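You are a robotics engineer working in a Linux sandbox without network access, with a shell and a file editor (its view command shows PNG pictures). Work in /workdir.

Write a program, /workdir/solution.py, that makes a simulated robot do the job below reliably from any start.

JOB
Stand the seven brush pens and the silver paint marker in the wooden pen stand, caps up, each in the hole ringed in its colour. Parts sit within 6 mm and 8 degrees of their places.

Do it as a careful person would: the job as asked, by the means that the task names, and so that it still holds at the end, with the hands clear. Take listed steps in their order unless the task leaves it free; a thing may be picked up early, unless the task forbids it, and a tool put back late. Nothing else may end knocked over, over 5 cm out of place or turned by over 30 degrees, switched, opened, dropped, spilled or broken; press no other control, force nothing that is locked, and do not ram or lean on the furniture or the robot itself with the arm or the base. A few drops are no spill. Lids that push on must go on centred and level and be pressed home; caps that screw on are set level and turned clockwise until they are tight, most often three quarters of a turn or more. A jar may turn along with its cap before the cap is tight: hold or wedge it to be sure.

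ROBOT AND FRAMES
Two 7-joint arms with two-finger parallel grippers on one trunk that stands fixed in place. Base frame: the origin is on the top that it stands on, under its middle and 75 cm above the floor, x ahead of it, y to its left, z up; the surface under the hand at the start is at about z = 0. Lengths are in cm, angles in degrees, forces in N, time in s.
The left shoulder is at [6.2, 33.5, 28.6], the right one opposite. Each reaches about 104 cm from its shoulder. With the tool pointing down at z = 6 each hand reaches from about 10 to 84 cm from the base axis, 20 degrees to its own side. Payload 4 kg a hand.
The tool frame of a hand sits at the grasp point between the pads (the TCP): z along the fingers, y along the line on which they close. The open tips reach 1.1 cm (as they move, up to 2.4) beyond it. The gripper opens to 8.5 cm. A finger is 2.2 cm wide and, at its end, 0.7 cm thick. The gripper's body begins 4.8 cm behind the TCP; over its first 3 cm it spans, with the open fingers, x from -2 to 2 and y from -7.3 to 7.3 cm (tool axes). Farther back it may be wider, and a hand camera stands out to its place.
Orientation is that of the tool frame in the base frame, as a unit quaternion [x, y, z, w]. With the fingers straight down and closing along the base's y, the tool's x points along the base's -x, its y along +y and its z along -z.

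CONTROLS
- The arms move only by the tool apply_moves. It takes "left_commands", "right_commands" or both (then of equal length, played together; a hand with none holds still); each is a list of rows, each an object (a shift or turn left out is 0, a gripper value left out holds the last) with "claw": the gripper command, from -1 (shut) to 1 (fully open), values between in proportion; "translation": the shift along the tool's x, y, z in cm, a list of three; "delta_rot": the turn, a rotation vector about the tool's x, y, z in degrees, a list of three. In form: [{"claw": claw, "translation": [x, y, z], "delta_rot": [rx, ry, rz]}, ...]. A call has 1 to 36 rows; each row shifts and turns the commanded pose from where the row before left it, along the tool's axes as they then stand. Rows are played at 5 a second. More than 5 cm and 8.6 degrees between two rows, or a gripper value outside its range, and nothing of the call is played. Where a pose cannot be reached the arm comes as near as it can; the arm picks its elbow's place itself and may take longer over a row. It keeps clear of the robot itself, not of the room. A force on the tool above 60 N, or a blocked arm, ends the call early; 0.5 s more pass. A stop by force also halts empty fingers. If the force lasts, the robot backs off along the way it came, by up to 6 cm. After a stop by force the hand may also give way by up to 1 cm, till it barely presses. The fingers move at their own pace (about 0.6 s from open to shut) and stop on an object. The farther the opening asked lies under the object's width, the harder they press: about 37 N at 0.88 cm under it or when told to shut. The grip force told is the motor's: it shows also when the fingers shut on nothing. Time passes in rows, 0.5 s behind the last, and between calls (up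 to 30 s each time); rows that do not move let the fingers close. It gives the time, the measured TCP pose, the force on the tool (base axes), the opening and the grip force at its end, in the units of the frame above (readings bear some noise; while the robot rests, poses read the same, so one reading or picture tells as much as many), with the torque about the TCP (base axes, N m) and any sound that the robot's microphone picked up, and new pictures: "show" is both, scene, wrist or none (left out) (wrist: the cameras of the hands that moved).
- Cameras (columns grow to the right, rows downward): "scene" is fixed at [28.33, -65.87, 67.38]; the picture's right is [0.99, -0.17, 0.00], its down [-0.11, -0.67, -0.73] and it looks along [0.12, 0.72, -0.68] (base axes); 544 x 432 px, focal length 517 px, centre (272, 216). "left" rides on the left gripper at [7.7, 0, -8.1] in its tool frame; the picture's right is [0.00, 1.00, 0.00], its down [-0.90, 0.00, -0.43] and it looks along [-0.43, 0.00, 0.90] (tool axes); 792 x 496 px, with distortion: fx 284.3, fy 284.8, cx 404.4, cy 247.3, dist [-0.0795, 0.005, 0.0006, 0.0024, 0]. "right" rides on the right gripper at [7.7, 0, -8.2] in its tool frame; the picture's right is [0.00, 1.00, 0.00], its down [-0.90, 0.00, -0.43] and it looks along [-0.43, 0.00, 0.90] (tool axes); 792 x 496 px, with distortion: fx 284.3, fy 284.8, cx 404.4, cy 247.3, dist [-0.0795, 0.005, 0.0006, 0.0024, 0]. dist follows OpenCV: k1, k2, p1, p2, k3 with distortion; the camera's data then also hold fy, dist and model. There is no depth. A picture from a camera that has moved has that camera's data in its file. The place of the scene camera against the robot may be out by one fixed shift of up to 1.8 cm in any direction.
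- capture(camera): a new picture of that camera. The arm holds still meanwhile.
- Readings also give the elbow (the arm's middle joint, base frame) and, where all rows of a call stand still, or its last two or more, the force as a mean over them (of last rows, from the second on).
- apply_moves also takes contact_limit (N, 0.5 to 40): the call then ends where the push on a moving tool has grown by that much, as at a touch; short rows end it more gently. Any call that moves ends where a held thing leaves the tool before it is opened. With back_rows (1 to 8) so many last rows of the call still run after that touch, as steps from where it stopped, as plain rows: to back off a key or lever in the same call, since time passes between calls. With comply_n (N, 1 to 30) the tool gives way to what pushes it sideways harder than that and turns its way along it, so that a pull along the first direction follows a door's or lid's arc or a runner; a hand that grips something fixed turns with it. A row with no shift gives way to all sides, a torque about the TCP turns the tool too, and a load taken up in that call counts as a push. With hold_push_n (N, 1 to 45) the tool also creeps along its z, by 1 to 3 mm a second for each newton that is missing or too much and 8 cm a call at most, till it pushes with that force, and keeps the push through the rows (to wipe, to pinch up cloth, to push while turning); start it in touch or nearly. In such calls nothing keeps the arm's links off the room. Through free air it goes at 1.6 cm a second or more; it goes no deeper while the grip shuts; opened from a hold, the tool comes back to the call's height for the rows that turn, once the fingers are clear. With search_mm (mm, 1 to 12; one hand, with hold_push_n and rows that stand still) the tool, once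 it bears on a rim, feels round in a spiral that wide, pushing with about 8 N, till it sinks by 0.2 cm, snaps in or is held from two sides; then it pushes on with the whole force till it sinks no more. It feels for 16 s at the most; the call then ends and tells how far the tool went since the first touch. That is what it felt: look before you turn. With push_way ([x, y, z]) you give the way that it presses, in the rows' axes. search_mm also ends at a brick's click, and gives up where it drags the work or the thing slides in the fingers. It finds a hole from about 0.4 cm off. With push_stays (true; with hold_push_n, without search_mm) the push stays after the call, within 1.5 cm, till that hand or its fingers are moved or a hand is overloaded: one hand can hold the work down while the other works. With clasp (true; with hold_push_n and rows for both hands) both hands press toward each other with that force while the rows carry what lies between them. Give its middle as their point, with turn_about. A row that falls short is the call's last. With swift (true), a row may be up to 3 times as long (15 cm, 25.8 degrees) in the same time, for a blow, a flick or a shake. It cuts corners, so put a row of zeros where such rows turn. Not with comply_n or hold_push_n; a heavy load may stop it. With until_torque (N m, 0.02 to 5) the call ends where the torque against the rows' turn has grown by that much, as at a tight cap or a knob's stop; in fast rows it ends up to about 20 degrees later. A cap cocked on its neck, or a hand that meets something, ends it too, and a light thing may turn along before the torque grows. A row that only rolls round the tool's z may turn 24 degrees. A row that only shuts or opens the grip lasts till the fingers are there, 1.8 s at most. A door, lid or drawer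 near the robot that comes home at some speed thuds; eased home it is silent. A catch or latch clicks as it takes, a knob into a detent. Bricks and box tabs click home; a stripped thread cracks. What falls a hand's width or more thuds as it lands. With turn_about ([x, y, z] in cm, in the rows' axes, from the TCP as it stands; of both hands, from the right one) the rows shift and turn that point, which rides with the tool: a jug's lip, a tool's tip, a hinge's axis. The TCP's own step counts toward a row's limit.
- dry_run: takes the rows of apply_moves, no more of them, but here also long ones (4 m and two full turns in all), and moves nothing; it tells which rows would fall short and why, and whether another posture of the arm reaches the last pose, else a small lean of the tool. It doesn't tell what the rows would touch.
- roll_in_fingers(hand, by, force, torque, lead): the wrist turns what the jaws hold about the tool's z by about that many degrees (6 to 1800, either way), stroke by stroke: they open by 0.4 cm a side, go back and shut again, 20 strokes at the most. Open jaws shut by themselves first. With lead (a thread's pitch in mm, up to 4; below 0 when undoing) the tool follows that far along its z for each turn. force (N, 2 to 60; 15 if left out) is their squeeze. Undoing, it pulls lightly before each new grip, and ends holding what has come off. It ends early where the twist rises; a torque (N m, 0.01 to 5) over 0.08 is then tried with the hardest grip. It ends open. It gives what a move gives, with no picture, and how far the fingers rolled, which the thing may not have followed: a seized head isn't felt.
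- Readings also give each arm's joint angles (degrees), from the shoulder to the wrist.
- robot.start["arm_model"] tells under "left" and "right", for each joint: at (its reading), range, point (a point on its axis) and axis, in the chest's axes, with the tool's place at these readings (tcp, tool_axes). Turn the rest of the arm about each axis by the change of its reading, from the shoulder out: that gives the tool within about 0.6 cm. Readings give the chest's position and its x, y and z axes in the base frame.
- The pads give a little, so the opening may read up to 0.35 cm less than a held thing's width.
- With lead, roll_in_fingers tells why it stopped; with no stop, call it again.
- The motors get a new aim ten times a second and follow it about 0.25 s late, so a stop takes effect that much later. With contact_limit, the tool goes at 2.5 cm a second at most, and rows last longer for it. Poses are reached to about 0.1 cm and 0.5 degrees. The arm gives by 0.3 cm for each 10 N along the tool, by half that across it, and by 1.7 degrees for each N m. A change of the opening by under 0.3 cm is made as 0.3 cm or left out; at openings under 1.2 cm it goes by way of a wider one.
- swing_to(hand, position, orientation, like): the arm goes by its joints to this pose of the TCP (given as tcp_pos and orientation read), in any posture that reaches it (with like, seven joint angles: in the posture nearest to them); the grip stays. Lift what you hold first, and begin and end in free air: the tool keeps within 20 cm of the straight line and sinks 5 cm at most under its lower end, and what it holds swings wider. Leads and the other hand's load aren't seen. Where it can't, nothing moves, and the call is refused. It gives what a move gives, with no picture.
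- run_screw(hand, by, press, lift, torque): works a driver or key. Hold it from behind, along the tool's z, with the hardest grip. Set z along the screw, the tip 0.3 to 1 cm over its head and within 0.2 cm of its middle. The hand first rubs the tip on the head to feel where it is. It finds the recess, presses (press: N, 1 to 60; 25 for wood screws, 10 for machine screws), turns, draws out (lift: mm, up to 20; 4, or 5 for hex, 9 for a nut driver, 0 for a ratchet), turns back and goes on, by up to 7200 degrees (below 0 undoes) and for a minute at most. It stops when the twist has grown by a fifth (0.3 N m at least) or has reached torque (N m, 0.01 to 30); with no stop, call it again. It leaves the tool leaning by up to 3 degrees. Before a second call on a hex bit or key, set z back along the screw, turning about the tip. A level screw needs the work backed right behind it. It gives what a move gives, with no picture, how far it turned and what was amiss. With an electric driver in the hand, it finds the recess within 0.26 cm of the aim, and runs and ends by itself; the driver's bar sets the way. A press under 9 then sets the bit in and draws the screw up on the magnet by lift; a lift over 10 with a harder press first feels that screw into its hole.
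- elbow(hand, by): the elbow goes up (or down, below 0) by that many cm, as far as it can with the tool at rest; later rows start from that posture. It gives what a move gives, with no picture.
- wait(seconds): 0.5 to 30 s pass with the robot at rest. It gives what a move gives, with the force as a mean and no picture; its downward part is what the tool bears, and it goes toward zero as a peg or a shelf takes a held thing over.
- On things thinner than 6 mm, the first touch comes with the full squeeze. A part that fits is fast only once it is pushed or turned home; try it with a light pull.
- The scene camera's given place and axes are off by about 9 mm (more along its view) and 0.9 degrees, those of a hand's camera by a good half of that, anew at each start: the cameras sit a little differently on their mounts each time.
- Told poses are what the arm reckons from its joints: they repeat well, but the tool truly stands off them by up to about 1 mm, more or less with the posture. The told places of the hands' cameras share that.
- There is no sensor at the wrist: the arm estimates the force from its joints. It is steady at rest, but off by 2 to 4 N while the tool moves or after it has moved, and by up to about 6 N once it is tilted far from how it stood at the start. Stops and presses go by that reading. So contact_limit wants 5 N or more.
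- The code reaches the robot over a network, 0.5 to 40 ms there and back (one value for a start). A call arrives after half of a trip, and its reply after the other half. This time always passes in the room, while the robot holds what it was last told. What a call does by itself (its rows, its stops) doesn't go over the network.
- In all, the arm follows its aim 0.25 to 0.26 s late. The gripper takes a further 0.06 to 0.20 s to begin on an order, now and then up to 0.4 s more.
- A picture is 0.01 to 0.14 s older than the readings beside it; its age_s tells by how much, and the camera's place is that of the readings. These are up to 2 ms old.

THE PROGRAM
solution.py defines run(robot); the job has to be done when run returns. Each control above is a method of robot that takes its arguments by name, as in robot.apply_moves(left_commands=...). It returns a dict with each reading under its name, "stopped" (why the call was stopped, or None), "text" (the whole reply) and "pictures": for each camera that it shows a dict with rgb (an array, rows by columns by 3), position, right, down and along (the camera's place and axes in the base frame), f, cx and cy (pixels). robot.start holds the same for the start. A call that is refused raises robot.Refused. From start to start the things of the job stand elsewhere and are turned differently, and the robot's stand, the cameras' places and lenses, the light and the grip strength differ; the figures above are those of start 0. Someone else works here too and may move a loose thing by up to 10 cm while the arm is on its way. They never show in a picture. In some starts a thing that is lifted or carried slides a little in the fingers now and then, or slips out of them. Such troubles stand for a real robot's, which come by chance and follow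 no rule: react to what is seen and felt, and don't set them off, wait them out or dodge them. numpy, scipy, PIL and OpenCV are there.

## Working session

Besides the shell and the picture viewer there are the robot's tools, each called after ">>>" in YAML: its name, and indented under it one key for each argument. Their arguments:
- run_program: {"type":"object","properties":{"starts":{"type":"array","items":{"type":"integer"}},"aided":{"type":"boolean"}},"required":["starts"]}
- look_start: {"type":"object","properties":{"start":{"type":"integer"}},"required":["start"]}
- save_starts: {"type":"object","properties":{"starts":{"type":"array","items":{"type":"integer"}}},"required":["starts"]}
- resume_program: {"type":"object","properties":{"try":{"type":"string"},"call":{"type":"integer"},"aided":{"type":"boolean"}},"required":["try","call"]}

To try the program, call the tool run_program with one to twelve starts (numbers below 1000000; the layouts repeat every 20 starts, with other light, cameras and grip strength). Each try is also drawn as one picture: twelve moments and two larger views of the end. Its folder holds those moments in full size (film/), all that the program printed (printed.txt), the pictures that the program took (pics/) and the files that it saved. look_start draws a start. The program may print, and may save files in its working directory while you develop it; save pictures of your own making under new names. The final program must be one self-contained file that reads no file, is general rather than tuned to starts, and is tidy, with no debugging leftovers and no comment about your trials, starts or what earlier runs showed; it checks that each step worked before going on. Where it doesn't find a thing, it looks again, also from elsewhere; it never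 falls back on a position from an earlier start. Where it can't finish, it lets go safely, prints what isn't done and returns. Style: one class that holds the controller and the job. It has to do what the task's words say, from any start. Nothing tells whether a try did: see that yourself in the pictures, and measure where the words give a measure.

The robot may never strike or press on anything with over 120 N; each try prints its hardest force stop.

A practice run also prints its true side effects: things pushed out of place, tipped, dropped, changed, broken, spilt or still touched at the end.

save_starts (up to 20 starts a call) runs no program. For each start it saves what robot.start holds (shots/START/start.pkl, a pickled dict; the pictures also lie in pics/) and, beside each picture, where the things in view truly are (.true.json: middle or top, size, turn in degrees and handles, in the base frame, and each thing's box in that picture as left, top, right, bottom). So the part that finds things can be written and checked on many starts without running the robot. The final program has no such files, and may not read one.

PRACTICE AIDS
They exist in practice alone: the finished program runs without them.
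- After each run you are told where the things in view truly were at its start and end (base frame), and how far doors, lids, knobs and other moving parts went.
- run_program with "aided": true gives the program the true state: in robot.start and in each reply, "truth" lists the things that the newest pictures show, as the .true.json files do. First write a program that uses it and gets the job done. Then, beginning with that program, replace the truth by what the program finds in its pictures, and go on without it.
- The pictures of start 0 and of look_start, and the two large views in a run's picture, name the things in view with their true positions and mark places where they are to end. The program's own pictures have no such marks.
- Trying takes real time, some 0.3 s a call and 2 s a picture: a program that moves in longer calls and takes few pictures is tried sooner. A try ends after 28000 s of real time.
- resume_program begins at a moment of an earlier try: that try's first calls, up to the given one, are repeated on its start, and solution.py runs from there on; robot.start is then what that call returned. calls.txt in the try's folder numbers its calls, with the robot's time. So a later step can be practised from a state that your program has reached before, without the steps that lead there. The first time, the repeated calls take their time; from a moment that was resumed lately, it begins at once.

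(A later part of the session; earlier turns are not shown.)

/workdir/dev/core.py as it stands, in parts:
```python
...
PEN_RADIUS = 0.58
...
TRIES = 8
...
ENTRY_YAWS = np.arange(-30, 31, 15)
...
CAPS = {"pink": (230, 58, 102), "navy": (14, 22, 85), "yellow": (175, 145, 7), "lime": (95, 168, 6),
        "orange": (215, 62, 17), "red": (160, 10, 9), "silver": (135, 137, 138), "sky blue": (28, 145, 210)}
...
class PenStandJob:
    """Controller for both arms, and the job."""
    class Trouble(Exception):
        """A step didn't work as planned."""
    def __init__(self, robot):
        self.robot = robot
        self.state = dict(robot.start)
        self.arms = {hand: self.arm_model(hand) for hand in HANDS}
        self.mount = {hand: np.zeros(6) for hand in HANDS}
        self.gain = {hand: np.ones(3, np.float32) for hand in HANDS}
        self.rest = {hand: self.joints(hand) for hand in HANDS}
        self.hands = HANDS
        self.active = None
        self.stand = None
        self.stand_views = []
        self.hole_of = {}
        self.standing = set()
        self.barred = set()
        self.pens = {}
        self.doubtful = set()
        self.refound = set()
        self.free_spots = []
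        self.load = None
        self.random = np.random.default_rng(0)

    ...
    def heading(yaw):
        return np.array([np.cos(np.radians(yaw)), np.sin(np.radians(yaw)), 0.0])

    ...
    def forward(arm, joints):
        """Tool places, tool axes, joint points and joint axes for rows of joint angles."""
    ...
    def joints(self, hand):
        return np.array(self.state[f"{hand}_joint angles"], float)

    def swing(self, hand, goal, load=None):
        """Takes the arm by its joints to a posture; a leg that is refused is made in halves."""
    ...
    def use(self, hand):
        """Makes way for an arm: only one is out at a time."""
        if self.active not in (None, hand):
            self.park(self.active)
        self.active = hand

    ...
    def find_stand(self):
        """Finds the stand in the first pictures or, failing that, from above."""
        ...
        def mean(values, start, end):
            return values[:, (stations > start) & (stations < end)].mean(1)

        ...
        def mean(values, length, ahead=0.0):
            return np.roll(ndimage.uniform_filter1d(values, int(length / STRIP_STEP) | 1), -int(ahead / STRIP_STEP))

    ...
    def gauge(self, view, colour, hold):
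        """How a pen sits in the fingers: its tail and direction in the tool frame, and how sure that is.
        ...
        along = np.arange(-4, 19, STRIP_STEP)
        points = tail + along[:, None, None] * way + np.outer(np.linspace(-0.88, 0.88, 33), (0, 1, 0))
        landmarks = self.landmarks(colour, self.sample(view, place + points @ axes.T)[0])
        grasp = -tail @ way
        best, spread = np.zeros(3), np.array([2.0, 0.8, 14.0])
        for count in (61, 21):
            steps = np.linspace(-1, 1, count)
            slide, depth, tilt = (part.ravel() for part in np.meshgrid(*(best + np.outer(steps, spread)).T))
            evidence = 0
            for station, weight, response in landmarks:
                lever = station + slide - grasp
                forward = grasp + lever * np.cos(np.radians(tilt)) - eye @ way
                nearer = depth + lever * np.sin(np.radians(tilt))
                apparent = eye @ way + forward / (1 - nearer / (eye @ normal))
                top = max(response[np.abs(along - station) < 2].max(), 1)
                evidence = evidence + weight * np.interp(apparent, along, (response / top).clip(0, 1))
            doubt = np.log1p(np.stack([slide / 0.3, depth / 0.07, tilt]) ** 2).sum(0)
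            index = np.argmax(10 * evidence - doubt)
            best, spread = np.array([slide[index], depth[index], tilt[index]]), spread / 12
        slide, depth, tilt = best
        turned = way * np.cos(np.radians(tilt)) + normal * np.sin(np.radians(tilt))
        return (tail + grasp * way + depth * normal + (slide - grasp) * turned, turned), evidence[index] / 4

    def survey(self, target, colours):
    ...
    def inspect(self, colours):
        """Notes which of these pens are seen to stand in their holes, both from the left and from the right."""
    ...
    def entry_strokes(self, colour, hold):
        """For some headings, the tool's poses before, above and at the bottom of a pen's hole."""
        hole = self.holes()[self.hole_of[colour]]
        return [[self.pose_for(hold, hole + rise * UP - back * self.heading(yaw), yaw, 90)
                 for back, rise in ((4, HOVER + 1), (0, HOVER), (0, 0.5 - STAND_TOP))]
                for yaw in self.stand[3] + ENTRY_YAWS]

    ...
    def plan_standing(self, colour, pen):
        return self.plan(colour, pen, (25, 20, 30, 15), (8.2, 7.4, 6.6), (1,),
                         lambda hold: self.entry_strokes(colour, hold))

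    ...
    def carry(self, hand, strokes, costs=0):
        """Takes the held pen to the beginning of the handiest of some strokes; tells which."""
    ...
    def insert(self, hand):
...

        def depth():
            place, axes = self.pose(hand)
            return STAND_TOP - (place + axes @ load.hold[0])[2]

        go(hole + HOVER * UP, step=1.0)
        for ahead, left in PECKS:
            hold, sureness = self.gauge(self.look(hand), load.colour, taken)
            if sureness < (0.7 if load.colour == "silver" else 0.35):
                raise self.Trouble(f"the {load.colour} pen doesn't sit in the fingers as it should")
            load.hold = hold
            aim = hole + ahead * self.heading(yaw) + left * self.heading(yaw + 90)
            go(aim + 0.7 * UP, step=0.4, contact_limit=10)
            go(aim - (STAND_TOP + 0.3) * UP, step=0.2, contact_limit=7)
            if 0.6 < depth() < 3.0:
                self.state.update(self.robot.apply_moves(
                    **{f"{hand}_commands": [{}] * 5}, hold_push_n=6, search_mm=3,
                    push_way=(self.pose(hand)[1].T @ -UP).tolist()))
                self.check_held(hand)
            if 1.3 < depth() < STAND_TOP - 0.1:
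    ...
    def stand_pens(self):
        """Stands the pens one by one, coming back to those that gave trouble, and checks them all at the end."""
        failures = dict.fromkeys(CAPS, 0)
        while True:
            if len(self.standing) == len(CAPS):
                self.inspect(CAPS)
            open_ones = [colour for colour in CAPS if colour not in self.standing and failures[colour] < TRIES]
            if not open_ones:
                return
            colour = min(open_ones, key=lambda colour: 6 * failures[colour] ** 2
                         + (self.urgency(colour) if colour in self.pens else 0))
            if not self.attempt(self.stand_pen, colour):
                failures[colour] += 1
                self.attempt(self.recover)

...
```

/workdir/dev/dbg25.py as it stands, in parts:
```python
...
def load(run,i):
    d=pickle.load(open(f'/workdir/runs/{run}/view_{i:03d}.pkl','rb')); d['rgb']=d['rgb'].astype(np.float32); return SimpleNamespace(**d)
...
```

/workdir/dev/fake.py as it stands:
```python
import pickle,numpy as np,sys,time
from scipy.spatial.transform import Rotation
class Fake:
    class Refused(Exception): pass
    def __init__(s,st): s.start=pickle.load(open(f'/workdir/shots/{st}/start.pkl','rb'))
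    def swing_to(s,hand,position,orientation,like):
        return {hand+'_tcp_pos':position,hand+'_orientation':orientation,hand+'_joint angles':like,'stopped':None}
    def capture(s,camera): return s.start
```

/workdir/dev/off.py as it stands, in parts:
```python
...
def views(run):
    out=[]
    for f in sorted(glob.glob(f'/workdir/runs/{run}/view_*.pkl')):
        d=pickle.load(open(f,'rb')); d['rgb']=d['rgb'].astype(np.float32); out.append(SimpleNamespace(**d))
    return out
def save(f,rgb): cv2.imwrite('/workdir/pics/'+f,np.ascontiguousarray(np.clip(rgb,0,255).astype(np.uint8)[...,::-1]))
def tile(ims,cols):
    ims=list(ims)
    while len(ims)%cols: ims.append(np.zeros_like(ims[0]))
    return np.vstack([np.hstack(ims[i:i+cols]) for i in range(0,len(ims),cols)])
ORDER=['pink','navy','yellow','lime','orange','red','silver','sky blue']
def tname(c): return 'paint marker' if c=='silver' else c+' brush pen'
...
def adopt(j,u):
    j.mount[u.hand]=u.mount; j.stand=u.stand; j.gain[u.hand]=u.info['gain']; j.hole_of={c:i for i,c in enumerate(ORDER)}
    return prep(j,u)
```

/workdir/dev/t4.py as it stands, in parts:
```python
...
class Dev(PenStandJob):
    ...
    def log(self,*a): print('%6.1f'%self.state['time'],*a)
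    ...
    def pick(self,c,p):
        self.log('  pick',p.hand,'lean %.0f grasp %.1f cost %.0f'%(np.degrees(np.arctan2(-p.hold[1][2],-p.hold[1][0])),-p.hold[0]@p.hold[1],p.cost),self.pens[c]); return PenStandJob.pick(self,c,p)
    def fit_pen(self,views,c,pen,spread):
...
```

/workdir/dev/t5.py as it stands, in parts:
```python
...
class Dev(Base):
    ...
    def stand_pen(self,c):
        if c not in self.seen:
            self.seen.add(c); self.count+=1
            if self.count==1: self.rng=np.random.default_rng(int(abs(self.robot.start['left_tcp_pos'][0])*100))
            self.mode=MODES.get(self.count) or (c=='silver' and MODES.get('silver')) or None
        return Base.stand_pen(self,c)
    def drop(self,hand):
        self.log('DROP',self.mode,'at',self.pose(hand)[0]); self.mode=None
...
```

View /workdir/pics/g1.png

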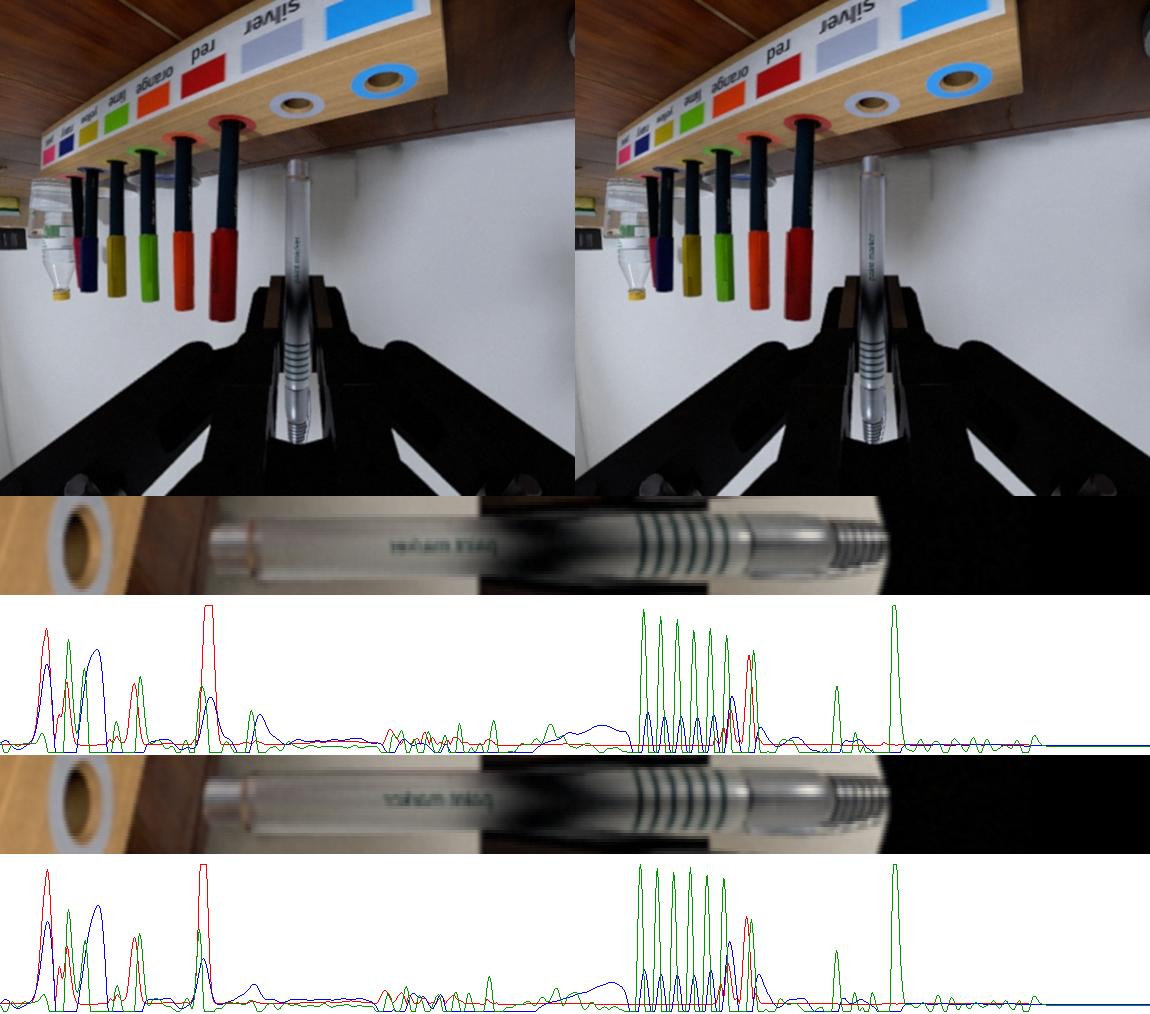

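```bash
cd /workdir/dev; python3 - <<'E'
s=open('core.py').read()
def rep(a,b):
    global s
    assert s.count(a)==1,(s.count(a),a)
    s=s.replace(a,b)
rep('''            evidence = 0
            for station, weight, response in landmarks:''','''            found = []
            for station, _, response in landmarks:''')
rep('''                evidence = evidence + weight * np.interp(apparent, along, (response / top).clip(0, 1))
''','''                found.append(np.interp(apparent, along, (response / top).clip(0, 1)))
''')
rep("index = np.argmax(10 * evidence - doubt)","index = np.argmax(10 * np.dot([weight for _, weight, _ in landmarks], found) - doubt)")
rep('''        return (tail + grasp * way + depth * normal + (slide - grasp) * turned, turned), evidence[index] / 4
''','''        return (tail + grasp * way + depth * normal + (slide - grasp) * turned, turned), np.mean(found, 0)[index]
''')
rep('''            if sureness < (0.7 if load.colour == "silver" else 0.35):
                raise self.Trouble(f"the {load.colour} pen doesn't sit in the fingers as it should")
            load.hold = hold
''','''            sure = sureness > (0.6 if load.colour == "silver" else 0.35)
            if not sure and self.failures[load.colour] < TRIES / 2:
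                raise self.Trouble(f"the {load.colour} pen doesn't sit in the fingers as it should")
            load.hold = hold if sure else taken
''')
rep('''        self.free_spots = []
''','''        self.failures = dict.fromkeys(CAPS, 0)
        self.free_spots = []
''')
rep('''        failures = dict.fromkeys(CAPS, 0)
        while True:''','''        while True:''')
rep("if colour not in self.standing and failures[colour] < TRIES]","if colour not in self.standing and self.failures[colour] < TRIES]")
rep("6 * failures[colour] ** 2","6 * self.failures[colour] ** 2")
rep("                failures[colour] += 1","                self.failures[colour] += 1")
open('core.py','w').write(s)
E
awk 'length>120{print FILENAME": "FNR}' core.py
cat > dbg45.py <<'E'
from off import *
import inspect,core,textwrap
from core import *
src=textwrap.dedent(inspect.getsource(PenStandJob.gauge)).replace("np.mean(found, 0)[index]","np.array(found)[:,index]"); ns=dict(vars(core)); exec(src,ns)
class J(PenStandJob): gauge=ns['gauge']
j=J(fake.Fake(10)); R={}
for f in sorted(glob.glob('/workdir/runs/019_*/view_*.pkl')+glob.glob('/workdir/runs/020_*/view_*.pkl')):
    d=pickle.load(open(f,'rb'))
    if d['tag']!='insert': continue
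    d['rgb']=d['rgb'].astype(np.float32); u=SimpleNamespace(**d); v=adopt(j,u); c=u.info['c']; hold=u.info['hold']
    h,e=j.gauge(v,c,hold); R.setdefault(c,[]).append(e.mean())
    if e.mean()<0.7 or c=='silver' and e.mean()<.9: print(f[14:],c,'grasp %.1f'%(-hold[0]@hold[1]),e)
    if c!='silver': R.setdefault('as silver',[]).append(j.gauge(v,'silver',hold)[1].mean())
for k,r in R.items(): print(k,np.percentile(r,[0,5,50,95,100]))
E
python3 dbg45.py
```

```text
019_start35599/view_013.pkl silver grasp 7.4 [0.98 1.   0.97 0.92 0.89 0.79 0.79 0.77]
019_start46682/view_021.pkl silver grasp 8.2 [1.   1.   0.52 0.82 0.88 0.92 1.   0.8 ]
019_start52005/view_021.pkl silver grasp 8.2 [1.   0.98 0.99 0.98 0.91 0.93 0.77 0.65]
019_start81115/view_016.pkl navy grasp 8.2 [1.  1.  0.5 0. ]
019_start81115/view_020.pkl silver grasp 8.2 [0.97 0.99 0.85 0.79 0.96 0.93 0.74 0.89]
019_start81115/view_040.pkl red grasp 8.2 [0.97 1.   0.57 0.  ]
020_start111116/view_021.pkl navy grasp 8.2 [1.   1.   0.03 0.  ]
020_start1741/view_024.pkl silver grasp 7.4 [0.63 1.   0.97 0.86 0.8  0.75 0.84 0.81]
020_start222239/view_038.pkl navy grasp 7.4 [0.98 0.99 0.08 0.53]
020_start28902/view_013.pkl navy grasp 7.4 [1.   1.   0.16 0.  ]
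020_start39924/view_025.pkl red grasp 8.2 [1.   0.99 0.79 0.  ]
020_start39924/view_038.pkl navy grasp 8.2 [1.   0.99 0.41 0.  ]
020_start48107/view_017.pkl silver grasp 8.2 [0.98 0.98 0.81 0.95 0.78 1.   0.85 0.74]
020_start48107/view_041.pkl red grasp 8.2 [0.99 1.   0.44 0.  ]
020_start78570/view_038.pkl silver grasp 7.4 [0.98 0.   0.99 0.95 0.91 0.84 0.85 0.78]
020_start78570/view_043.pkl silver grasp 7.4 [1.   0.   1.   0.94 0.91 0.94 0.9  0.88]
sky blue [0.73 0.74 0.99 1.   1.  ]
as silver [0.04 0.13 0.2  0.31 0.44]
silver [0.79 0.82 0.92 0.95 0.97]
pink [0.74 0.74 0.99 1.   1.  ]
navy [0.51 0.55 0.76 0.88 0.91]
yellow [0.87 0.88 0.99 1.   1.  ]
lime [0.71 0.74 0.99 1.   1.  ]
orange [0.75 0.78 0.99 1.   1.  ]
red [0.61 0.64 0.94 1.   1.  ]
```

```bash
cd /workdir/dev; cat > carry20.py <<'E'
from off import *
from core import *
import json,time
def truth(st):
    T={}
    for f in glob.glob(f'/workdir/shots/{st}/pics/*.true.json'):
        d=json.load(open(f)); d=d if isinstance(d,list) else d.get('things',d)
        for t in d: T[t['name']]=t
    return T
ALL=[]
class J(PenStandJob):
    def grip(s,h,w): return w
    def route(s,h,g,load=None):
        t=time.process_time(); r=PenStandJob.route(s,h,g,load); t=time.process_time()-t
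        if load is not None and r:
            ch=np.array([s.joints(h)]+r); P=np.concatenate([np.linspace(a,b,20) for a,b in zip(ch,ch[1:])])
            pl,ax,_,_=s.forward(s.arms[h],P); mid=pl+ax@load[4,:3]
            ah=(mid-s.stand[:3])@s.heading(s.stand[3]); s.rep=(len(r),ah.max(),mid[:,2].max(),np.abs(np.diff(ch,axis=0)).max(1).sum(),t,(ah>-2.3).mean()); ALL.append(s.rep)
        return r
for st in map(int,sys.argv[1:]):
    j=J(fake.Fake(st)); j.find_stand(); j.hole_of={c:i for i,c in enumerate(ORDER)}; T=truth(st)
    for c in ORDER:
        t=T[tname(c)]; y=t['yaw']+90; j.pens[c]=np.array([*(np.array(t['centre'])+0.45*j.heading(y))[:2],PEN_RADIUS,y,0])
    out=[]; t0=time.time()
    while j.pens:
        c=min(j.pens,key=j.urgency); p=j.plan_standing(c,j.pens[c])
        if p:
            j.use(p.hand); j.swing(p.hand,p.posture); j.state[p.hand+'_width']=1.1
            j.load=SimpleNamespace(colour=c,hold=p.hold); k=j.carry(p.hand,j.entry_strokes(c,p.hold),0.3*np.abs(ENTRY_YAWS))
            out.append(f"{c[:3]}:{p.hand[0]} n%d a%.0f z%.0f j%.0f"%j.rep[:4])
        else: out.append(c[:3]+':NONE')
        j.pens.pop(c); j.barred.add(c)
    print(st,' | '.join(out),flush=True)
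A=np.array(ALL); print(np.percentile(A,[5,25,50,75,95,100],axis=0),A.mean(0))
E
export OMP_NUM_THREADS=1 OPENBLAS_NUM_THREADS=1; time (python3 carry20.py 0 1 3 4 > /tmp/a & python3 carry20.py 5 6 11 13 >/tmp/b; wait); cat /tmp/a /tmp/b
```

```text
0 pin:l n2 a-1 z15 j91 | sil:r n2 a-2 z14 j106 | sky:r n2 a-4 z15 j85 | nav:l n2 a-3 z14 j94 | lim:l n2 a-4 z14 j173 | ora:l n2 a-4 z15 j158 | yel:l n2 a-4 z19 j70 | red:l n2 a-3 z14 j99
1 sky:r n2 a-2 z18 j106 | nav:l n2 a-3 z14 j87 | sil:r n2 a-2 z16 j96 | pin:l n2 a-3 z19 j86 | lim:r n2 a-3 z14 j129 | ora:r n2 a-4 z18 j106 | yel:l n2 a-3 z19 j83 | red:l n2 a-3 z14 j105
3 sil:r n2 a-4 z14 j93 | sky:r n2 a-1 z18 j132 | pin:l n2 a-3 z17 j92 | lim:r n2 a-4 z16 j62 | ora:r n2 a-4 z14 j80 | yel:l n2 a-3 z14 j95 | nav:r n2 a-3 z14 j111 | red:r n2 a-4 z14 j80
4 sil:r n2 a-3 z20 j88 | yel:r n2 a-3 z14 j143 | sky:r n2 a-4 z17 j72 | lim:r n2 a-3 z21 j105 | ora:l n2 a-4 z14 j166 | red:l n2 a-3 z14 j91 | nav:l n2 a-4 z18 j96 | pin:l n2 a-4 z21 j84
[[  2.    -3.96  14.47  71.01   0.4    0.  ]
 [  2.    -3.85  14.48  85.78   0.44   0.  ]
 [  2.    -3.47  14.67  94.68   0.49   0.  ]
 [  2.    -3.45  18.21 106.17   0.54   0.  ]
 [  2.    -1.61  20.33 161.52   0.59   0.16]
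 [  2.    -0.98  20.93 173.1    0.94   0.38]] [  2.    -3.35  16.22 102.08   0.5    0.02]
5 sky:r n2 a1 z16 j121 | pin:l n2 a5 z28 j82 | sil:r n2 a-2 z16 j103 | nav:l n2 a-3 z14 j94 | lim:r n2 a-3 z14 j124 | ora:r n2 a-4 z28 j61 | yel:l n2 a-3 z21 j99 | red:l n2 a-3 z14 j115
6 nav:l n2 a3 z26 j115 | lim:l n2 a-0 z14 j172 | ora:l n2 a-2 z17 j168 | yel:l n2 a-4 z14 j87 | red:r n2 a-3 z22 j110 | sky:r n2 a-4 z20 j80 | sil:r n2 a-3 z15 j94 | pin:l n2 a-3 z30 j110
11 ora:l n2 a-3 z14 j154 | sky:r n2 a8 z33 j116 | sil:r n2 a-4 z21 j97 | nav:l n2 a-3 z14 j103 | lim:r n2 a-4 z20 j71 | yel:l n2 a-3 z14 j100 | red:r n2 a-3 z14 j82 | pin:l n2 a-3 z14 j92
13 sky:NONE | sil:r n2 a-3 z21 j94 | lim:r n2 a-4 z14 j62 | ora:r n2 a-3 z17 j66 | yel:r n2 a-3 z14 j104 | red:r n2 a-4 z14 j75 | nav:r n2 a-3 z14 j116 | pin:r n2 a-3 z14 j116
[[  2.    -3.93  14.47  64.01   0.39   0.  ]
 [  2.    -3.47  14.48  84.72   0.44   0.  ]
 [  2.    -3.46  15.01 100.38   0.48   0.  ]
 [  2.    -3.29  21.04 115.58   0.53   0.  ]
 [  2.     3.97  29.14 160.85   0.59   0.65]
 [  2.     7.58  32.71 171.96   1.06   0.72]] [  2.    -2.36  18.36 102.76   0.5    0.09]
real	0m48.540s
user	1m32.116s
sys	0m3.088s
```

```bash
cd /workdir; python3 - <<'E'
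s=open('dev/t5.py').read()
s=s.replace("""self.rng=np.random.default_rng(int(abs(self.robot.start['left_tcp_pos'][0])*100))
""","""
                self.rng=np.random.default_rng(int(abs(self.robot.start['left_tcp_pos'][0])*100))
                if not MODES: MODES.update({int(k):str(self.rng.choice(['lift','mid','mid','late'])) for k in self.rng.choice(8,2,replace=False)+1}); self.log(MODES)
""")
open('dev/t5.py','w').write(s)
E
cat dev/core.py dev/t4.py > solution.py; echo "MODES={}" >> solution.py; cat dev/t5.py >> solution.py; python3 -c "import solution"
```

```text
(no output)
```

>>> run_program:
  starts: [430,431,432,434,435,437,438,439]
  aided: true

```text
start 430: the program ran to its end; ended at 572 s after 283 calls; force stops 0; side effects: none; picture: runs/021_start430/film.png
truly, at the start (base frame, cm): sky blue brush pen middle [30.4, 17.4, 0.6], turned -114.0 degrees; paint marker middle [34.6, 13.2, 0.6], turned -112.0 degrees; red brush pen middle [30.8, 10.6, 0.6], turned -99.0 degrees; orange brush pen middle [42.5, 0.7, 0.6], turned 168.0 degrees; lime brush pen middle [39.9, 2.7, 0.6], turned 175.0 degrees; yellow brush pen middle [31.9, -12.2, 0.6], turned -73.0 degrees; navy brush pen middle [33.8, -15.1, 0.6], turned -66.0 degrees; pink brush pen middle [36.9, -24.2, 0.6], turned -56.0 degrees; orange pen cap middle [41.5, -4.4, 0.7], turned 168.0 degrees; navy pen cap middle [38.5, -12.9, 0.7], turned -66.0 degrees; yellow pen cap middle [36.8, -10.7, 0.7], turned -73.0 degrees; lime pen cap middle [39.6, -2.4, 0.6], turned 175.0 degrees; pen pot middle [55.0, 27.0, 4.9], turned -90.0 degrees; dial middle [49.0, 40.0, 4.8], turned to 0.0 degrees (shut 0.0, open 355.0); pink pen cap middle [41.2, -21.4, 0.7], turned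 -56.0 degrees; dish of blue paint middle [60.0, -13.0, 1.5], turned -90.0 degrees
truly, at the end (base frame, cm): sky blue brush pen middle [50.1, 15.1, 7.1], turned -120.0 degrees; paint marker middle [50.0, 11.0, 6.9], turned -106.0 degrees; red brush pen middle [49.6, 7.0, 7.1], turned -121.0 degrees; orange brush pen middle [50.0, 3.0, 7.1], turned -120.0 degrees; lime brush pen middle [49.7, -1.2, 7.1], turned -122.0 degrees; yellow brush pen middle [50.0, -4.9, 7.1], turned -139.0 degrees; navy brush pen middle [50.1, -8.9, 7.1], turned 95.0 degrees; pink brush pen middle [50.0, -13.0, 7.1], turned -61.0 degrees; lime pen cap middle [49.5, -1.2, 12.3], turned -122.0 degrees; orange pen cap middle [50.0, 3.1, 12.3], turned -120.0 degrees; red pen cap middle [49.2, 7.1, 12.2], turned -121.0 degrees; yellow pen cap middle [50.1, -4.8, 12.3], turned -139.0 degrees; paint marker cap middle [50.0, 11.0, 12.6], turned -106.0 degrees; navy pen cap middle [50.3, -8.8, 12.3], turned 95.0 degrees; pink pen cap middle [49.9, -13.0, 12.3], turned -61.0 degrees; sky blue pen cap middle [50.1, 15.2, 12.3], turned -120.0 degrees
truly, parts that move: dial turns from 0 (shut) to 355 (open) degrees: 0 at the start, 0 to 0 on the way, 0 at the end
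Trouble: let go on purpose.
Trouble: let go on purpose.
Trouble: the sky blue pen isn't where it was.
All eight pens stand in their holes.
 569.5

start 431: the program ran to its end; ended at 599 s after 302 calls; force stops 0; side effects: none; picture: runs/021_start431/film.png
truly, at the start (base frame, cm): sky blue brush pen middle [36.2, 32.6, 0.6], turned -122.0 degrees; paint marker middle [34.6, 23.2, 0.6], turned -112.0 degrees; red brush pen middle [30.8, 20.6, 0.6], turned -99.0 degrees; orange brush pen middle [42.5, 7.9, 0.6], turned 171.0 degrees; lime brush pen middle [39.9, 12.7, 0.6], turned 175.0 degrees; yellow brush pen middle [31.9, -2.2, 0.6], turned -73.0 degrees; navy brush pen middle [33.8, -5.1, 0.6], turned -66.0 degrees; pink brush pen middle [33.1, -13.3, 0.6], turned -55.0 degrees; dial middle [49.0, 50.0, 4.8], turned to 0.0 degrees (shut 0.0, open 355.0); kitchen timer middle [49.0, 50.0, 1.7], turned -80.0 degrees; pen pot middle [55.0, 37.0, 4.9], turned -90.0 degrees; desk lamp plug middle [71.3, 52.0, 13.0], turned -90.0 degrees; desk lamp middle [45.1, 69.0, 22.8], turned -68.0 degrees; ruler middle [37.5, 54.0, 0.2], turned -93.0 degrees; navy pen cap middle [38.5, -2.9, 0.7], turned -66.0 degrees; yellow pen cap middle [36.8, -0.7, 0.7], turned -73.0 degrees
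truly, at the end (base frame, cm): sky blue brush pen middle [50.0, 25.0, 7.1], turned -74.0 degrees; paint marker middle [50.0, 21.0, 6.9], turned -75.0 degrees; red brush pen middle [49.9, 17.1, 7.1], turned -119.0 degrees; orange brush pen middle [50.0, 13.0, 7.1], turned -119.0 degrees; lime brush pen middle [50.0, 9.0, 7.1], turned -89.0 degrees; yellow brush pen middle [50.0, 5.0, 7.1], turned -136.0 degrees; navy brush pen middle [50.0, 1.0, 7.1], turned -60.0 degrees; pink brush pen middle [50.0, -3.0, 7.1], turned -59.0 degrees; yellow pen cap middle [50.0, 5.1, 12.3], turned -136.0 degrees; lime pen cap middle [50.0, 9.1, 12.3], turned -89.0 degrees; navy pen cap middle [49.9, 1.0, 12.3], turned -60.0 degrees; orange pen cap middle [50.0, 13.1, 12.3], turned -119.0 degrees; pink pen cap middle [49.9, -3.0, 12.3], turned -59.0 degrees; red pen cap middle [49.8, 17.2, 12.3], turned -119.0 degrees; paint marker cap middle [49.9, 21.1, 12.6], turned -75.0 degrees; sky blue pen cap middle [50.0, 25.2, 12.3], turned -74.0 degrees
truly, parts that move: dial turns from 0 (shut) to 355 (open) degrees: 0 at the start, 0 to 0 on the way, 0 at the end
Trouble: let go on purpose.
Trouble: the fingers don't get hold of the orange pen.
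Trouble: let go on purpose.
All eight pens stand in their holes.
 595.9

start 432: the program ran to its end; ended at 581 s after 280 calls; force stops 0; side effects: none; picture: runs/021_start432/film.png
truly, at the start (base frame, cm): sky blue brush pen middle [29.3, 16.1, 0.6], turned -123.0 degrees; paint marker middle [29.6, 8.2, 0.6], turned -112.0 degrees; red brush pen middle [22.8, 6.6, 0.6], turned -98.0 degrees; orange brush pen middle [37.1, -5.5, 0.6], turned 164.0 degrees; lime brush pen middle [34.9, -2.3, 0.6], turned 175.0 degrees; yellow brush pen middle [26.9, -17.2, 0.6], turned -73.0 degrees; navy brush pen middle [28.8, -20.1, 0.6], turned -66.0 degrees; pink brush pen middle [27.1, -27.8, 0.6], turned -64.0 degrees; dish of blue paint middle [55.0, -18.0, 1.5], turned -90.0 degrees; dish of yellow paint middle [54.0, -30.5, 1.5], turned -90.0 degrees; navy pen cap middle [33.5, -17.9, 0.7], turned -66.0 degrees; pink pen cap middle [31.7, -25.6, 0.7], turned -64.0 degrees; rinsing glass middle [52.0, -44.0, 4.6], turned -90.0 degrees; orange pen cap middle [35.8, -10.4, 0.7], turned 164.0 degrees; yellow pen cap middle [31.8, -15.7, 0.7], turned -73.0 degrees; pen pot middle [50.0, 22.0, 4.9], turned -90.0 degrees
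truly, at the end (base frame, cm): sky blue brush pen middle [45.0, 10.0, 7.1], turned 76.0 degrees; paint marker middle [45.0, 6.0, 6.9], turned -105.0 degrees; red brush pen middle [45.1, 2.0, 7.1], turned 1.0 degrees; orange brush pen middle [44.9, -2.1, 7.1], turned -135.0 degrees; lime brush pen middle [45.0, -6.0, 7.1], turned -119.0 degrees; yellow brush pen middle [44.9, -10.0, 7.1], turned -74.0 degrees; navy brush pen middle [45.0, -13.9, 7.1], turned -89.0 degrees; pink brush pen middle [45.0, -18.0, 7.1], turned -89.0 degrees; orange pen cap middle [44.9, -2.0, 12.3], turned -135.0 degrees; lime pen cap middle [45.1, -6.0, 12.3], turned -119.0 degrees; yellow pen cap middle [44.8, -9.9, 12.3], turned -74.0 degrees; red pen cap middle [45.2, 1.9, 12.3], turned 1.0 degrees; navy pen cap middle [45.0, -13.9, 12.3], turned -89.0 degrees; paint marker cap middle [45.0, 6.0, 12.6], turned -105.0 degrees; pink pen cap middle [44.9, -18.1, 12.3], turned -89.0 degrees; sky blue pen cap middle [45.0, 9.9, 12.3], turned 76.0 degrees
truly, parts that move: dial turns from 0 (shut) to 355 (open) degrees: 0 at the start, 0 to 0 on the way, 0 at the end
Trouble: let go on purpose.
Trouble: let go on purpose.
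Trouble: the red pen isn't where it was.
All eight pens stand in their holes.
 579.3

start 434: the program ran to its end; ended at 532 s after 261 calls; force stops 0; side effects: none; picture: runs/021_start434/film.png
truly, at the start (base frame, cm): sky blue brush pen middle [28.8, 25.3, 0.6], turned -118.0 degrees; paint marker middle [29.6, 18.2, 0.6], turned -112.0 degrees; red brush pen middle [25.8, 15.6, 0.6], turned -99.0 degrees; orange brush pen middle [37.5, 5.0, 0.6], turned 161.0 degrees; lime brush pen middle [34.9, 7.7, 0.6], turned 175.0 degrees; yellow brush pen middle [38.1, -19.6, 0.6], turned -86.0 degrees; navy brush pen middle [28.8, -10.1, 0.6], turned -66.0 degrees; pink brush pen middle [27.4, -12.9, 0.6], turned -69.0 degrees; dial middle [44.0, 45.0, 4.8], turned to 0.0 degrees (shut 0.0, open 355.0); orange pen cap middle [35.9, 0.1, 0.7], turned 161.0 degrees; navy pen cap middle [33.5, -7.9, 0.7], turned -66.0 degrees; pen pot middle [50.0, 32.0, 4.9], turned -90.0 degrees; lime pen cap middle [34.6, 2.6, 0.6], turned 175.0 degrees; pink pen cap middle [32.2, -11.2, 0.7], turned -69.0 degrees; kitchen timer middle [44.0, 45.0, 1.7], turned -80.0 degrees; desk lamp plug middle [66.3, 47.0, 13.0], turned -90.0 degrees
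truly, at the end (base frame, cm): sky blue brush pen middle [44.9, 20.1, 7.1], turned -74.0 degrees; paint marker middle [56.7, 3.8, 0.6], turned -104.0 degrees; red brush pen middle [45.0, 12.0, 7.1], turned -89.0 degrees; orange brush pen middle [44.9, 8.0, 7.1], turned -104.0 degrees; lime brush pen middle [45.0, 4.3, 7.1], turned -105.0 degrees; yellow brush pen middle [44.8, 0.0, 7.1], turned -59.0 degrees; navy brush pen middle [45.0, -3.9, 7.1], turned -76.0 degrees; pink brush pen middle [44.9, -8.3, 7.1], turned -76.0 degrees; lime pen cap middle [44.9, 4.6, 12.3], turned -105.0 degrees; orange pen cap middle [44.9, 8.0, 12.3], turned -104.0 degrees; yellow pen cap middle [44.5, 0.0, 12.3], turned -59.0 degrees; red pen cap middle [45.0, 12.0, 12.3], turned -89.0 degrees; navy pen cap middle [44.9, -3.9, 12.3], turned -76.0 degrees; sky blue pen cap middle [44.8, 20.3, 12.3], turned -74.0 degrees; pink pen cap middle [44.8, -8.6, 12.3], turned -76.0 degrees; drawing marker middle [25.6, 2.8, 0.6], turned -79.0 degrees
truly, parts that move: dial turns from 0 (shut) to 355 (open) degrees: 0 at the start, 0 to 0 on the way, 0 at the end
Trouble: let go on purpose.
Trouble: the silver pen is out of reach.
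Trouble: the pink pen isn't where it was.
Trouble: let go on purpose.
Trouble: the silver pen is out of reach.
Trouble: the silver pen is out of reach.
Trouble: the silver pen is out of reach.
Trouble: the silver pen is out of reach.
Trouble: the silver pen is out of reach.
Trouble: the silver pen is out of reach.
Not done, not in the stand: silver.
Troubl

start 435: the program ran to its end; ended at 601 s after 300 calls; force stops 0; side effects: none; picture: runs/021_start435/film.png
truly, at the start (base frame, cm): sky blue brush pen middle [28.8, 21.1, 0.6], turned -115.0 degrees; paint marker middle [31.8, 26.2, 0.6], turned -140.0 degrees; red brush pen middle [25.8, 15.6, 0.6], turned -99.0 degrees; orange brush pen middle [37.1, 4.5, 0.6], turned 164.0 degrees; lime brush pen middle [34.9, 7.7, 0.6], turned 175.0 degrees; yellow brush pen middle [26.9, -7.2, 0.6], turned -73.0 degrees; navy brush pen middle [38.0, -20.6, 0.6], turned -85.0 degrees; pink brush pen middle [23.9, -14.2, 0.6], turned -55.0 degrees; pen pot middle [50.0, 32.0, 4.9], turned -90.0 degrees; yellow pen cap middle [31.8, -5.7, 0.7], turned -73.0 degrees; paint marker cap middle [35.4, 21.9, 0.6], turned -140.0 degrees; pink pen cap middle [28.2, -11.3, 0.7], turned -55.0 degrees; sky blue pen cap middle [33.5, 19.0, 0.6], turned -115.0 degrees; orange pen cap middle [35.8, -0.4, 0.7], turned 164.0 degrees; lime pen cap middle [34.6, 2.6, 0.6], turned 175.0 degrees; red pen cap middle [30.9, 14.7, 0.6], turned -99.0 degrees
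truly, at the end (base frame, cm): sky blue brush pen middle [44.7, 20.0, 7.1], turned -74.0 degrees; paint marker middle [45.0, 16.0, 6.9], turned -90.0 degrees; red brush pen middle [45.0, 12.0, 7.1], turned -59.0 degrees; orange brush pen middle [45.0, 8.1, 7.1], turned 65.0 degrees; lime brush pen middle [45.2, 3.8, 7.1], turned -137.0 degrees; yellow brush pen middle [45.0, 0.1, 7.1], turned -60.0 degrees; navy brush pen middle [45.3, -4.0, 7.1], turned -119.0 degrees; pink brush pen middle [45.0, -8.0, 7.1], turned -74.0 degrees; yellow pen cap middle [44.9, 0.1, 12.3], turned -60.0 degrees; lime pen cap middle [45.5, 3.7, 12.3], turned -137.0 degrees; navy pen cap middle [45.5, -4.0, 12.3], turned -119.0 degrees; orange pen cap middle [45.0, 8.0, 12.3], turned 65.0 degrees; pink pen cap middle [44.9, -8.1, 12.3], turned -74.0 degrees; red pen cap middle [45.1, 12.0, 12.3], turned -59.0 degrees; paint marker cap middle [45.0, 16.0, 12.6], turned -90.0 degrees; sky blue pen cap middle [44.4, 20.1, 12.3], turned -74.0 degrees
truly, parts that move: dial turns from 0 (shut) to 355 (open) degrees: 0 at the start, 0 to 0 on the way, 0 at the end
Trouble: let go on purpose.
Trouble: let go on purpose.
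All eight pens stand in their holes.
 598.7

start 437: the program ran to its end; ended at 537 s after 273 calls; force stops 0; side effects: none; picture: runs/021_start437/film.png
truly, at the start (base frame, cm): sky blue brush pen middle [33.7, 21.7, 0.6], turned -100.0 degrees; paint marker middle [29.6, 13.2, 0.6], turned -112.0 degrees; red brush pen middle [24.8, 11.2, 0.6], turned -102.0 degrees; orange brush pen middle [37.1, -0.5, 0.6], turned 164.0 degrees; lime brush pen middle [34.9, 2.7, 0.6], turned 175.0 degrees; yellow brush pen middle [26.9, -12.2, 0.6], turned -73.0 degrees; navy brush pen middle [30.3, -22.3, 0.6], turned -77.0 degrees; pink brush pen middle [28.5, -17.6, 0.6], turned -66.0 degrees; dish of blue paint middle [55.0, -13.0, 1.5], turned -90.0 degrees; orange pen cap middle [35.8, -5.4, 0.7], turned 164.0 degrees; pen pot middle [50.0, 27.0, 4.9], turned -90.0 degrees; pink pen cap middle [33.2, -15.5, 0.7], turned -66.0 degrees; navy pen cap middle [35.3, -21.2, 0.7], turned -77.0 degrees; yellow pen cap middle [31.8, -10.7, 0.7], turned -73.0 degrees; lime pen cap middle [34.6, -2.4, 0.6], turned 175.0 degrees; dial middle [44.0, 40.0, 4.8], turned to 0.0 degrees (shut 0.0, open 355.0)
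truly, at the end (base frame, cm): sky blue brush pen middle [45.3, 15.0, 7.1], turned -90.0 degrees; paint marker middle [45.0, 10.9, 6.9], turned -120.0 degrees; red brush pen middle [45.0, 7.0, 7.1], turned -104.0 degrees; orange brush pen middle [45.0, 3.0, 7.1], turned -105.0 degrees; lime brush pen middle [45.0, -1.1, 7.1], turned -119.0 degrees; yellow brush pen middle [45.0, -5.1, 7.1], turned -74.0 degrees; navy brush pen middle [45.0, -9.1, 7.1], turned -157.0 degrees; pink brush pen middle [44.8, -13.2, 7.1], turned -95.0 degrees; yellow pen cap middle [44.9, -5.0, 12.3], turned -74.0 degrees; lime pen cap middle [45.0, -1.0, 12.3], turned -119.0 degrees; navy pen cap middle [45.1, -9.0, 12.3], turned -157.0 degrees; orange pen cap middle [45.0, 3.0, 12.3], turned -105.0 degrees; pink pen cap middle [44.6, -13.5, 12.2], turned -95.0 degrees; red pen cap middle [45.0, 6.9, 12.3], turned -104.0 degrees; paint marker cap middle [45.0, 11.0, 12.6], turned -120.0 degrees; sky blue pen cap middle [45.6, 15.1, 12.3], turned -90.0 degrees
truly, parts that move: dial turns from 0 (shut) to 355 (open) degrees: 0 at the start, 0 to 0 on the way, 0 at the end
Trouble: let go on purpose.
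Trouble: let go on purpose.
All eight pens stand in their holes.
 534.1

start 438: the program ran to its end; ended at 537 s after 269 calls; force stops 0; side effects: none; picture: runs/021_start438/film.png
truly, at the start (base frame, cm): sky blue brush pen middle [34.8, 22.4, 0.6], turned -123.0 degrees; paint marker middle [34.6, 13.2, 0.6], turned -112.0 degrees; red brush pen middle [30.8, 10.6, 0.6], turned -99.0 degrees; orange brush pen middle [42.2, 0.7, 0.6], turned 170.0 degrees; lime brush pen middle [39.9, 2.7, 0.6], turned 175.0 degrees; yellow brush pen middle [33.6, -11.3, 0.6], turned -75.0 degrees; navy brush pen middle [41.0, -22.9, 0.6], turned -57.0 degrees; pink brush pen middle [33.5, -17.6, 0.6], turned -66.0 degrees; pen pot middle [55.0, 27.0, 4.9], turned -90.0 degrees; dial middle [49.0, 40.0, 4.8], turned to 0.0 degrees (shut 0.0, open 355.0); kitchen timer middle [49.0, 40.0, 1.7], turned -80.0 degrees; sky blue pen cap middle [39.2, 19.7, 0.6], turned -123.0 degrees; desk lamp plug middle [71.3, 42.0, 13.0], turned -90.0 degrees; paint marker cap middle [39.9, 11.1, 0.6], turned -112.0 degrees; ruler middle [37.5, 44.0, 0.2], turned -93.0 degrees; red pen cap middle [35.9, 9.6, 0.6], turned -99.0 degrees
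truly, at the end (base frame, cm): sky blue brush pen middle [50.0, 15.0, 7.1], turned -120.0 degrees; paint marker middle [50.0, 11.0, 6.9], turned 60.0 degrees; red brush pen middle [49.9, 6.7, 7.1], turned -119.0 degrees; orange brush pen middle [50.0, 2.9, 7.1], turned -90.0 degrees; lime brush pen middle [50.0, -1.0, 7.1], turned -119.0 degrees; yellow brush pen middle [50.2, -5.3, 7.1], turned 1.0 degrees; navy brush pen middle [50.4, -9.0, 7.1], turned 90.0 degrees; pink brush pen middle [49.9, -13.0, 7.1], turned -59.0 degrees; orange pen cap middle [49.9, 3.0, 12.3], turned -90.0 degrees; lime pen cap middle [50.1, -1.0, 12.3], turned -119.0 degrees; red pen cap middle [49.8, 6.4, 12.3], turned -119.0 degrees; yellow pen cap middle [50.3, -5.6, 12.3], turned 1.0 degrees; paint marker cap middle [50.0, 10.9, 12.6], turned 60.0 degrees; navy pen cap middle [51.0, -9.1, 12.2], turned 90.0 degrees; pink pen cap middle [49.9, -13.1, 12.3], turned -59.0 degrees; sky blue pen cap middle [50.0, 15.1, 12.3], turned -120.0 degrees
truly, parts that move: dial turns from 0 (shut) to 355 (open) degrees: 0 at the start, 0 to 0 on the way, 0 at the end
Trouble: let go on purpose.
Trouble: let go on purpose.
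Trouble: the yellow pen isn't where it was.
All eight pens stand in their holes.
 534.6

start 439: the program ran to its end; ended at 511 s after 270 calls; force stops 0; side effects: none; picture: runs/021_start439/film.png
truly, at the start (base frame, cm): sky blue brush pen middle [33.9, 16.1, 0.6], turned -115.0 degrees; paint marker middle [38.9, 18.8, 0.6], turned -110.0 degrees; red brush pen middle [28.6, 10.6, 0.6], turned -98.0 degrees; orange brush pen middle [42.1, -0.5, 0.6], turned 164.0 degrees; lime brush pen middle [39.9, 2.7, 0.6], turned 175.0 degrees; yellow brush pen middle [40.6, -23.9, 0.6], turned -87.0 degrees; navy brush pen middle [33.8, -15.1, 0.6], turned -66.0 degrees; pink brush pen middle [33.5, -17.6, 0.6], turned -66.0 degrees; navy pen cap middle [38.5, -12.9, 0.7], turned -66.0 degrees; pink pen cap middle [38.2, -15.5, 0.7], turned -66.0 degrees; orange pen cap middle [40.8, -5.4, 0.7], turned 164.0 degrees; yellow pen cap middle [45.8, -23.5, 0.7], turned -87.0 degrees; lime pen cap middle [39.6, -2.4, 0.6], turned 175.0 degrees; dish of blue paint middle [60.0, -13.0, 1.5], turned -90.0 degrees; paint marker cap middle [44.3, 16.9, 0.6], turned -110.0 degrees; sky blue pen cap middle [38.6, 14.0, 0.6], turned -115.0 degrees
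truly, at the end (base frame, cm): sky blue brush pen middle [50.0, 15.0, 7.1], turned -120.0 degrees; paint marker middle [50.0, 11.0, 6.9], turned -120.0 degrees; red brush pen middle [49.8, 7.2, 7.1], turned -120.0 degrees; orange brush pen middle [50.0, 2.9, 7.1], turned -120.0 degrees; lime brush pen middle [50.0, -0.9, 7.1], turned 177.0 degrees; yellow brush pen middle [49.8, -5.2, 7.1], turned 29.0 degrees; navy brush pen middle [50.0, -9.0, 7.1], turned -91.0 degrees; pink brush pen middle [50.2, -13.3, 7.1], turned 23.0 degrees; orange pen cap middle [50.0, 3.0, 12.3], turned -120.0 degrees; lime pen cap middle [50.0, -0.9, 12.3], turned 177.0 degrees; red pen cap middle [49.5, 7.3, 12.3], turned -120.0 degrees; yellow pen cap middle [49.5, -5.4, 12.2], turned 29.0 degrees; navy pen cap middle [49.9, -8.9, 12.3], turned -91.0 degrees; paint marker cap middle [50.0, 11.1, 12.6], turned -120.0 degrees; sky blue pen cap middle [50.1, 15.1, 12.3], turned -120.0 degrees; pink pen cap middle [50.4, -13.6, 12.2], turned 23.0 degrees
truly, parts that move: dial turns from 0 (shut) to 355 (open) degrees: 0 at the start, 0 to 0 on the way, 0 at the end
Trouble: let go on purpose.
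Trouble: let go on purpose.
Trouble: the pink pen isn't where it was.
All eight pens stand in their holes.
 508.7
```

```bash
cd /workdir; grep -v "stands v" runs/021_start434/log.txt | head -32 | cut -c1-200; grep -h DROP runs/021_*/log.txt; cd dev; cat > dbg46.py <<'E'
from off import *
V=views('021_start434'); 
save('s434.png',tile([v.rgb for v in V if v.tag=='measure_pen'][:2],2))
E
python3 dbg46.py
```

```text
  43.3 stand [44.91  6.04  4.2   0.04] {'left': array([ 0.23, -0.32, -0.38, -0.1 , -0.32,  0.16]), 'right': array([ 0.27, -0.05,  0.79, -0.04, -0.37, -0.15])} {'left': array([0.9 , 0.94, 0.97], dtype=
  59.9 doubtful set()
  59.9 {8: 'mid', 1: 'mid'}
  59.9 PEN silver
  59.9   pick right lean 25 grasp 8.2 cost 193 [ 29.72  18.22   0.58 338.51   0.  ]
  71.7     pick v 12 silver score 0.75 moved [ 0.07 -0.07  0.    0.05  0.  ] err [-0.19  0.1  -0.02] truth ([29.6, 18.2, 0.6], -22.0, 90)
  84.7 DROP mid at [47.8   0.76 22.22]
Trouble: let go on purpose.
 100.3 PEN silver
 100.3   find again silver
 118.1     measure_pen v 19 silver score 0.72 moved [ 0.02 -0.    0.    0.4   0.  ] err [-0.23  0.11 -0.02] truth ([56.7, 3.8, 0.6], -14.0, 90)
 118.1     measure_pen v 19 silver score 0.75 moved [ 0.12 -0.1  -0.76  0.09 -1.56] err [-0.13  0.02 -0.77] truth ([56.7, 3.8, 0.6], -14.0, 90)
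 118.1   bring round silver
Trouble: the silver pen is out of reach.
 121.0 PEN sky blue
 121.0   pick right lean 25 grasp 8.2 cost 155 [ 29.24  25.06   0.58 332.62   0.  ]
 124.6     pick v 20 sky blue score 0.85 moved [-0.02 -0.03  0.    0.03  0.  ] err [-0.03 -0.04 -0.02] truth ([28.8, 25.3, 0.6], -28.0, 90)
 141.5     gauge v 21 q 1.00 tail shift [ 0.04  0.01 -0.12] tilt -0.4 err [ 0.01 -0.01 -0.01] 1
 148.4     stop short by [ 0.04 -0.01  0.89] F [-2.0, 2.0, -2.5] w 1.04 stopped in row 25 (right hand): the force on the tool change
 148.4     let go, tail at [44.96 20.02  0.59]
 162.7 PEN lime
 162.7   pick right lean 20 grasp 8.2 cost 225 [ 34.86   7.24   0.58 265.5    0.  ]
 172.9     pick v 24 lime score 0.85 moved [-0.09 -0.08  0.   -0.4   0.  ] err [-0.08 -0.04 -0.02] truth ([34.9, 7.7, 0.6], 265.0, 90)
 186.6     gauge v 25 q 0.97 tail shift [-0.05  0.01 -0.1 ] tilt 0.0 err [-0.07  0.04 -0.01] 0
 193.4     stop short by [0.04 0.02 0.91] F [-1.6, 2.4, -2.9] w 1.04 stopped in row 25 (right hand): the force on the tool change
 193.4     let go, tail at [44.94  4.02  0.61]
 202.0 PEN orange
 202.0   pick right lean 20 grasp 8.2 cost 216 [ 37.34   4.44   0.58 252.17   0.  ]
 210.0     pick v 28 orange score 0.77 moved [-0.1   0.03  0.   -0.63  0.  ] err [-0.1  -0.06 -0.02] truth ([37.5, 5.0, 0.6], 251.0, 90)
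 224.5     gauge v 29 q 0.99 tail shift [ 0.02 -0.   -0.07] tilt -0.6 err [-0.05 -0.03 -0.05] 1
 231.4     stop short by [-0.01  0.    0.86] F [-2.7, 1.7, -4.5] w 1.04 stopped in row 25 (right hand): the force on the tool change
 231.4     let go, tail at [44.92  8.1   0.56]
  75.5 DROP lift at [ 35.31 -14.11   8.83]
 306.5 DROP mid at [ 36.9  -14.53  23.76]
  94.4 DROP late at [43.83 12.83 15.71]
 374.6 DROP lift at [33.49 -1.72  8.77]
 137.3 DROP mid at [38.4  13.01 11.09]
 397.6 DROP mid at [36.72 -2.13 11.79]
  84.7 DROP mid at [47.8   0.76 22.22]
 398.2 DROP mid at [31.64  2.7  17.13]
 358.7 DROP mid at [36.09 16.75 22.22]
 472.5 DROP mid at [34.16 -1.25 15.61]
 131.1 DROP lift at [31.12 12.61  8.72]
 268.2 DROP late at [39.87 -8.94 16.1 ]
  75.6 DROP lift at [ 41.82 -22.28   8.73]
 166.3 DROP mid at [44.88 -6.53 18.61]
 176.1 DROP lift at [ 42.43 -23.72   8.8 ]
 258.1 DROP mid at [33.53 -7.61 14.13]
```

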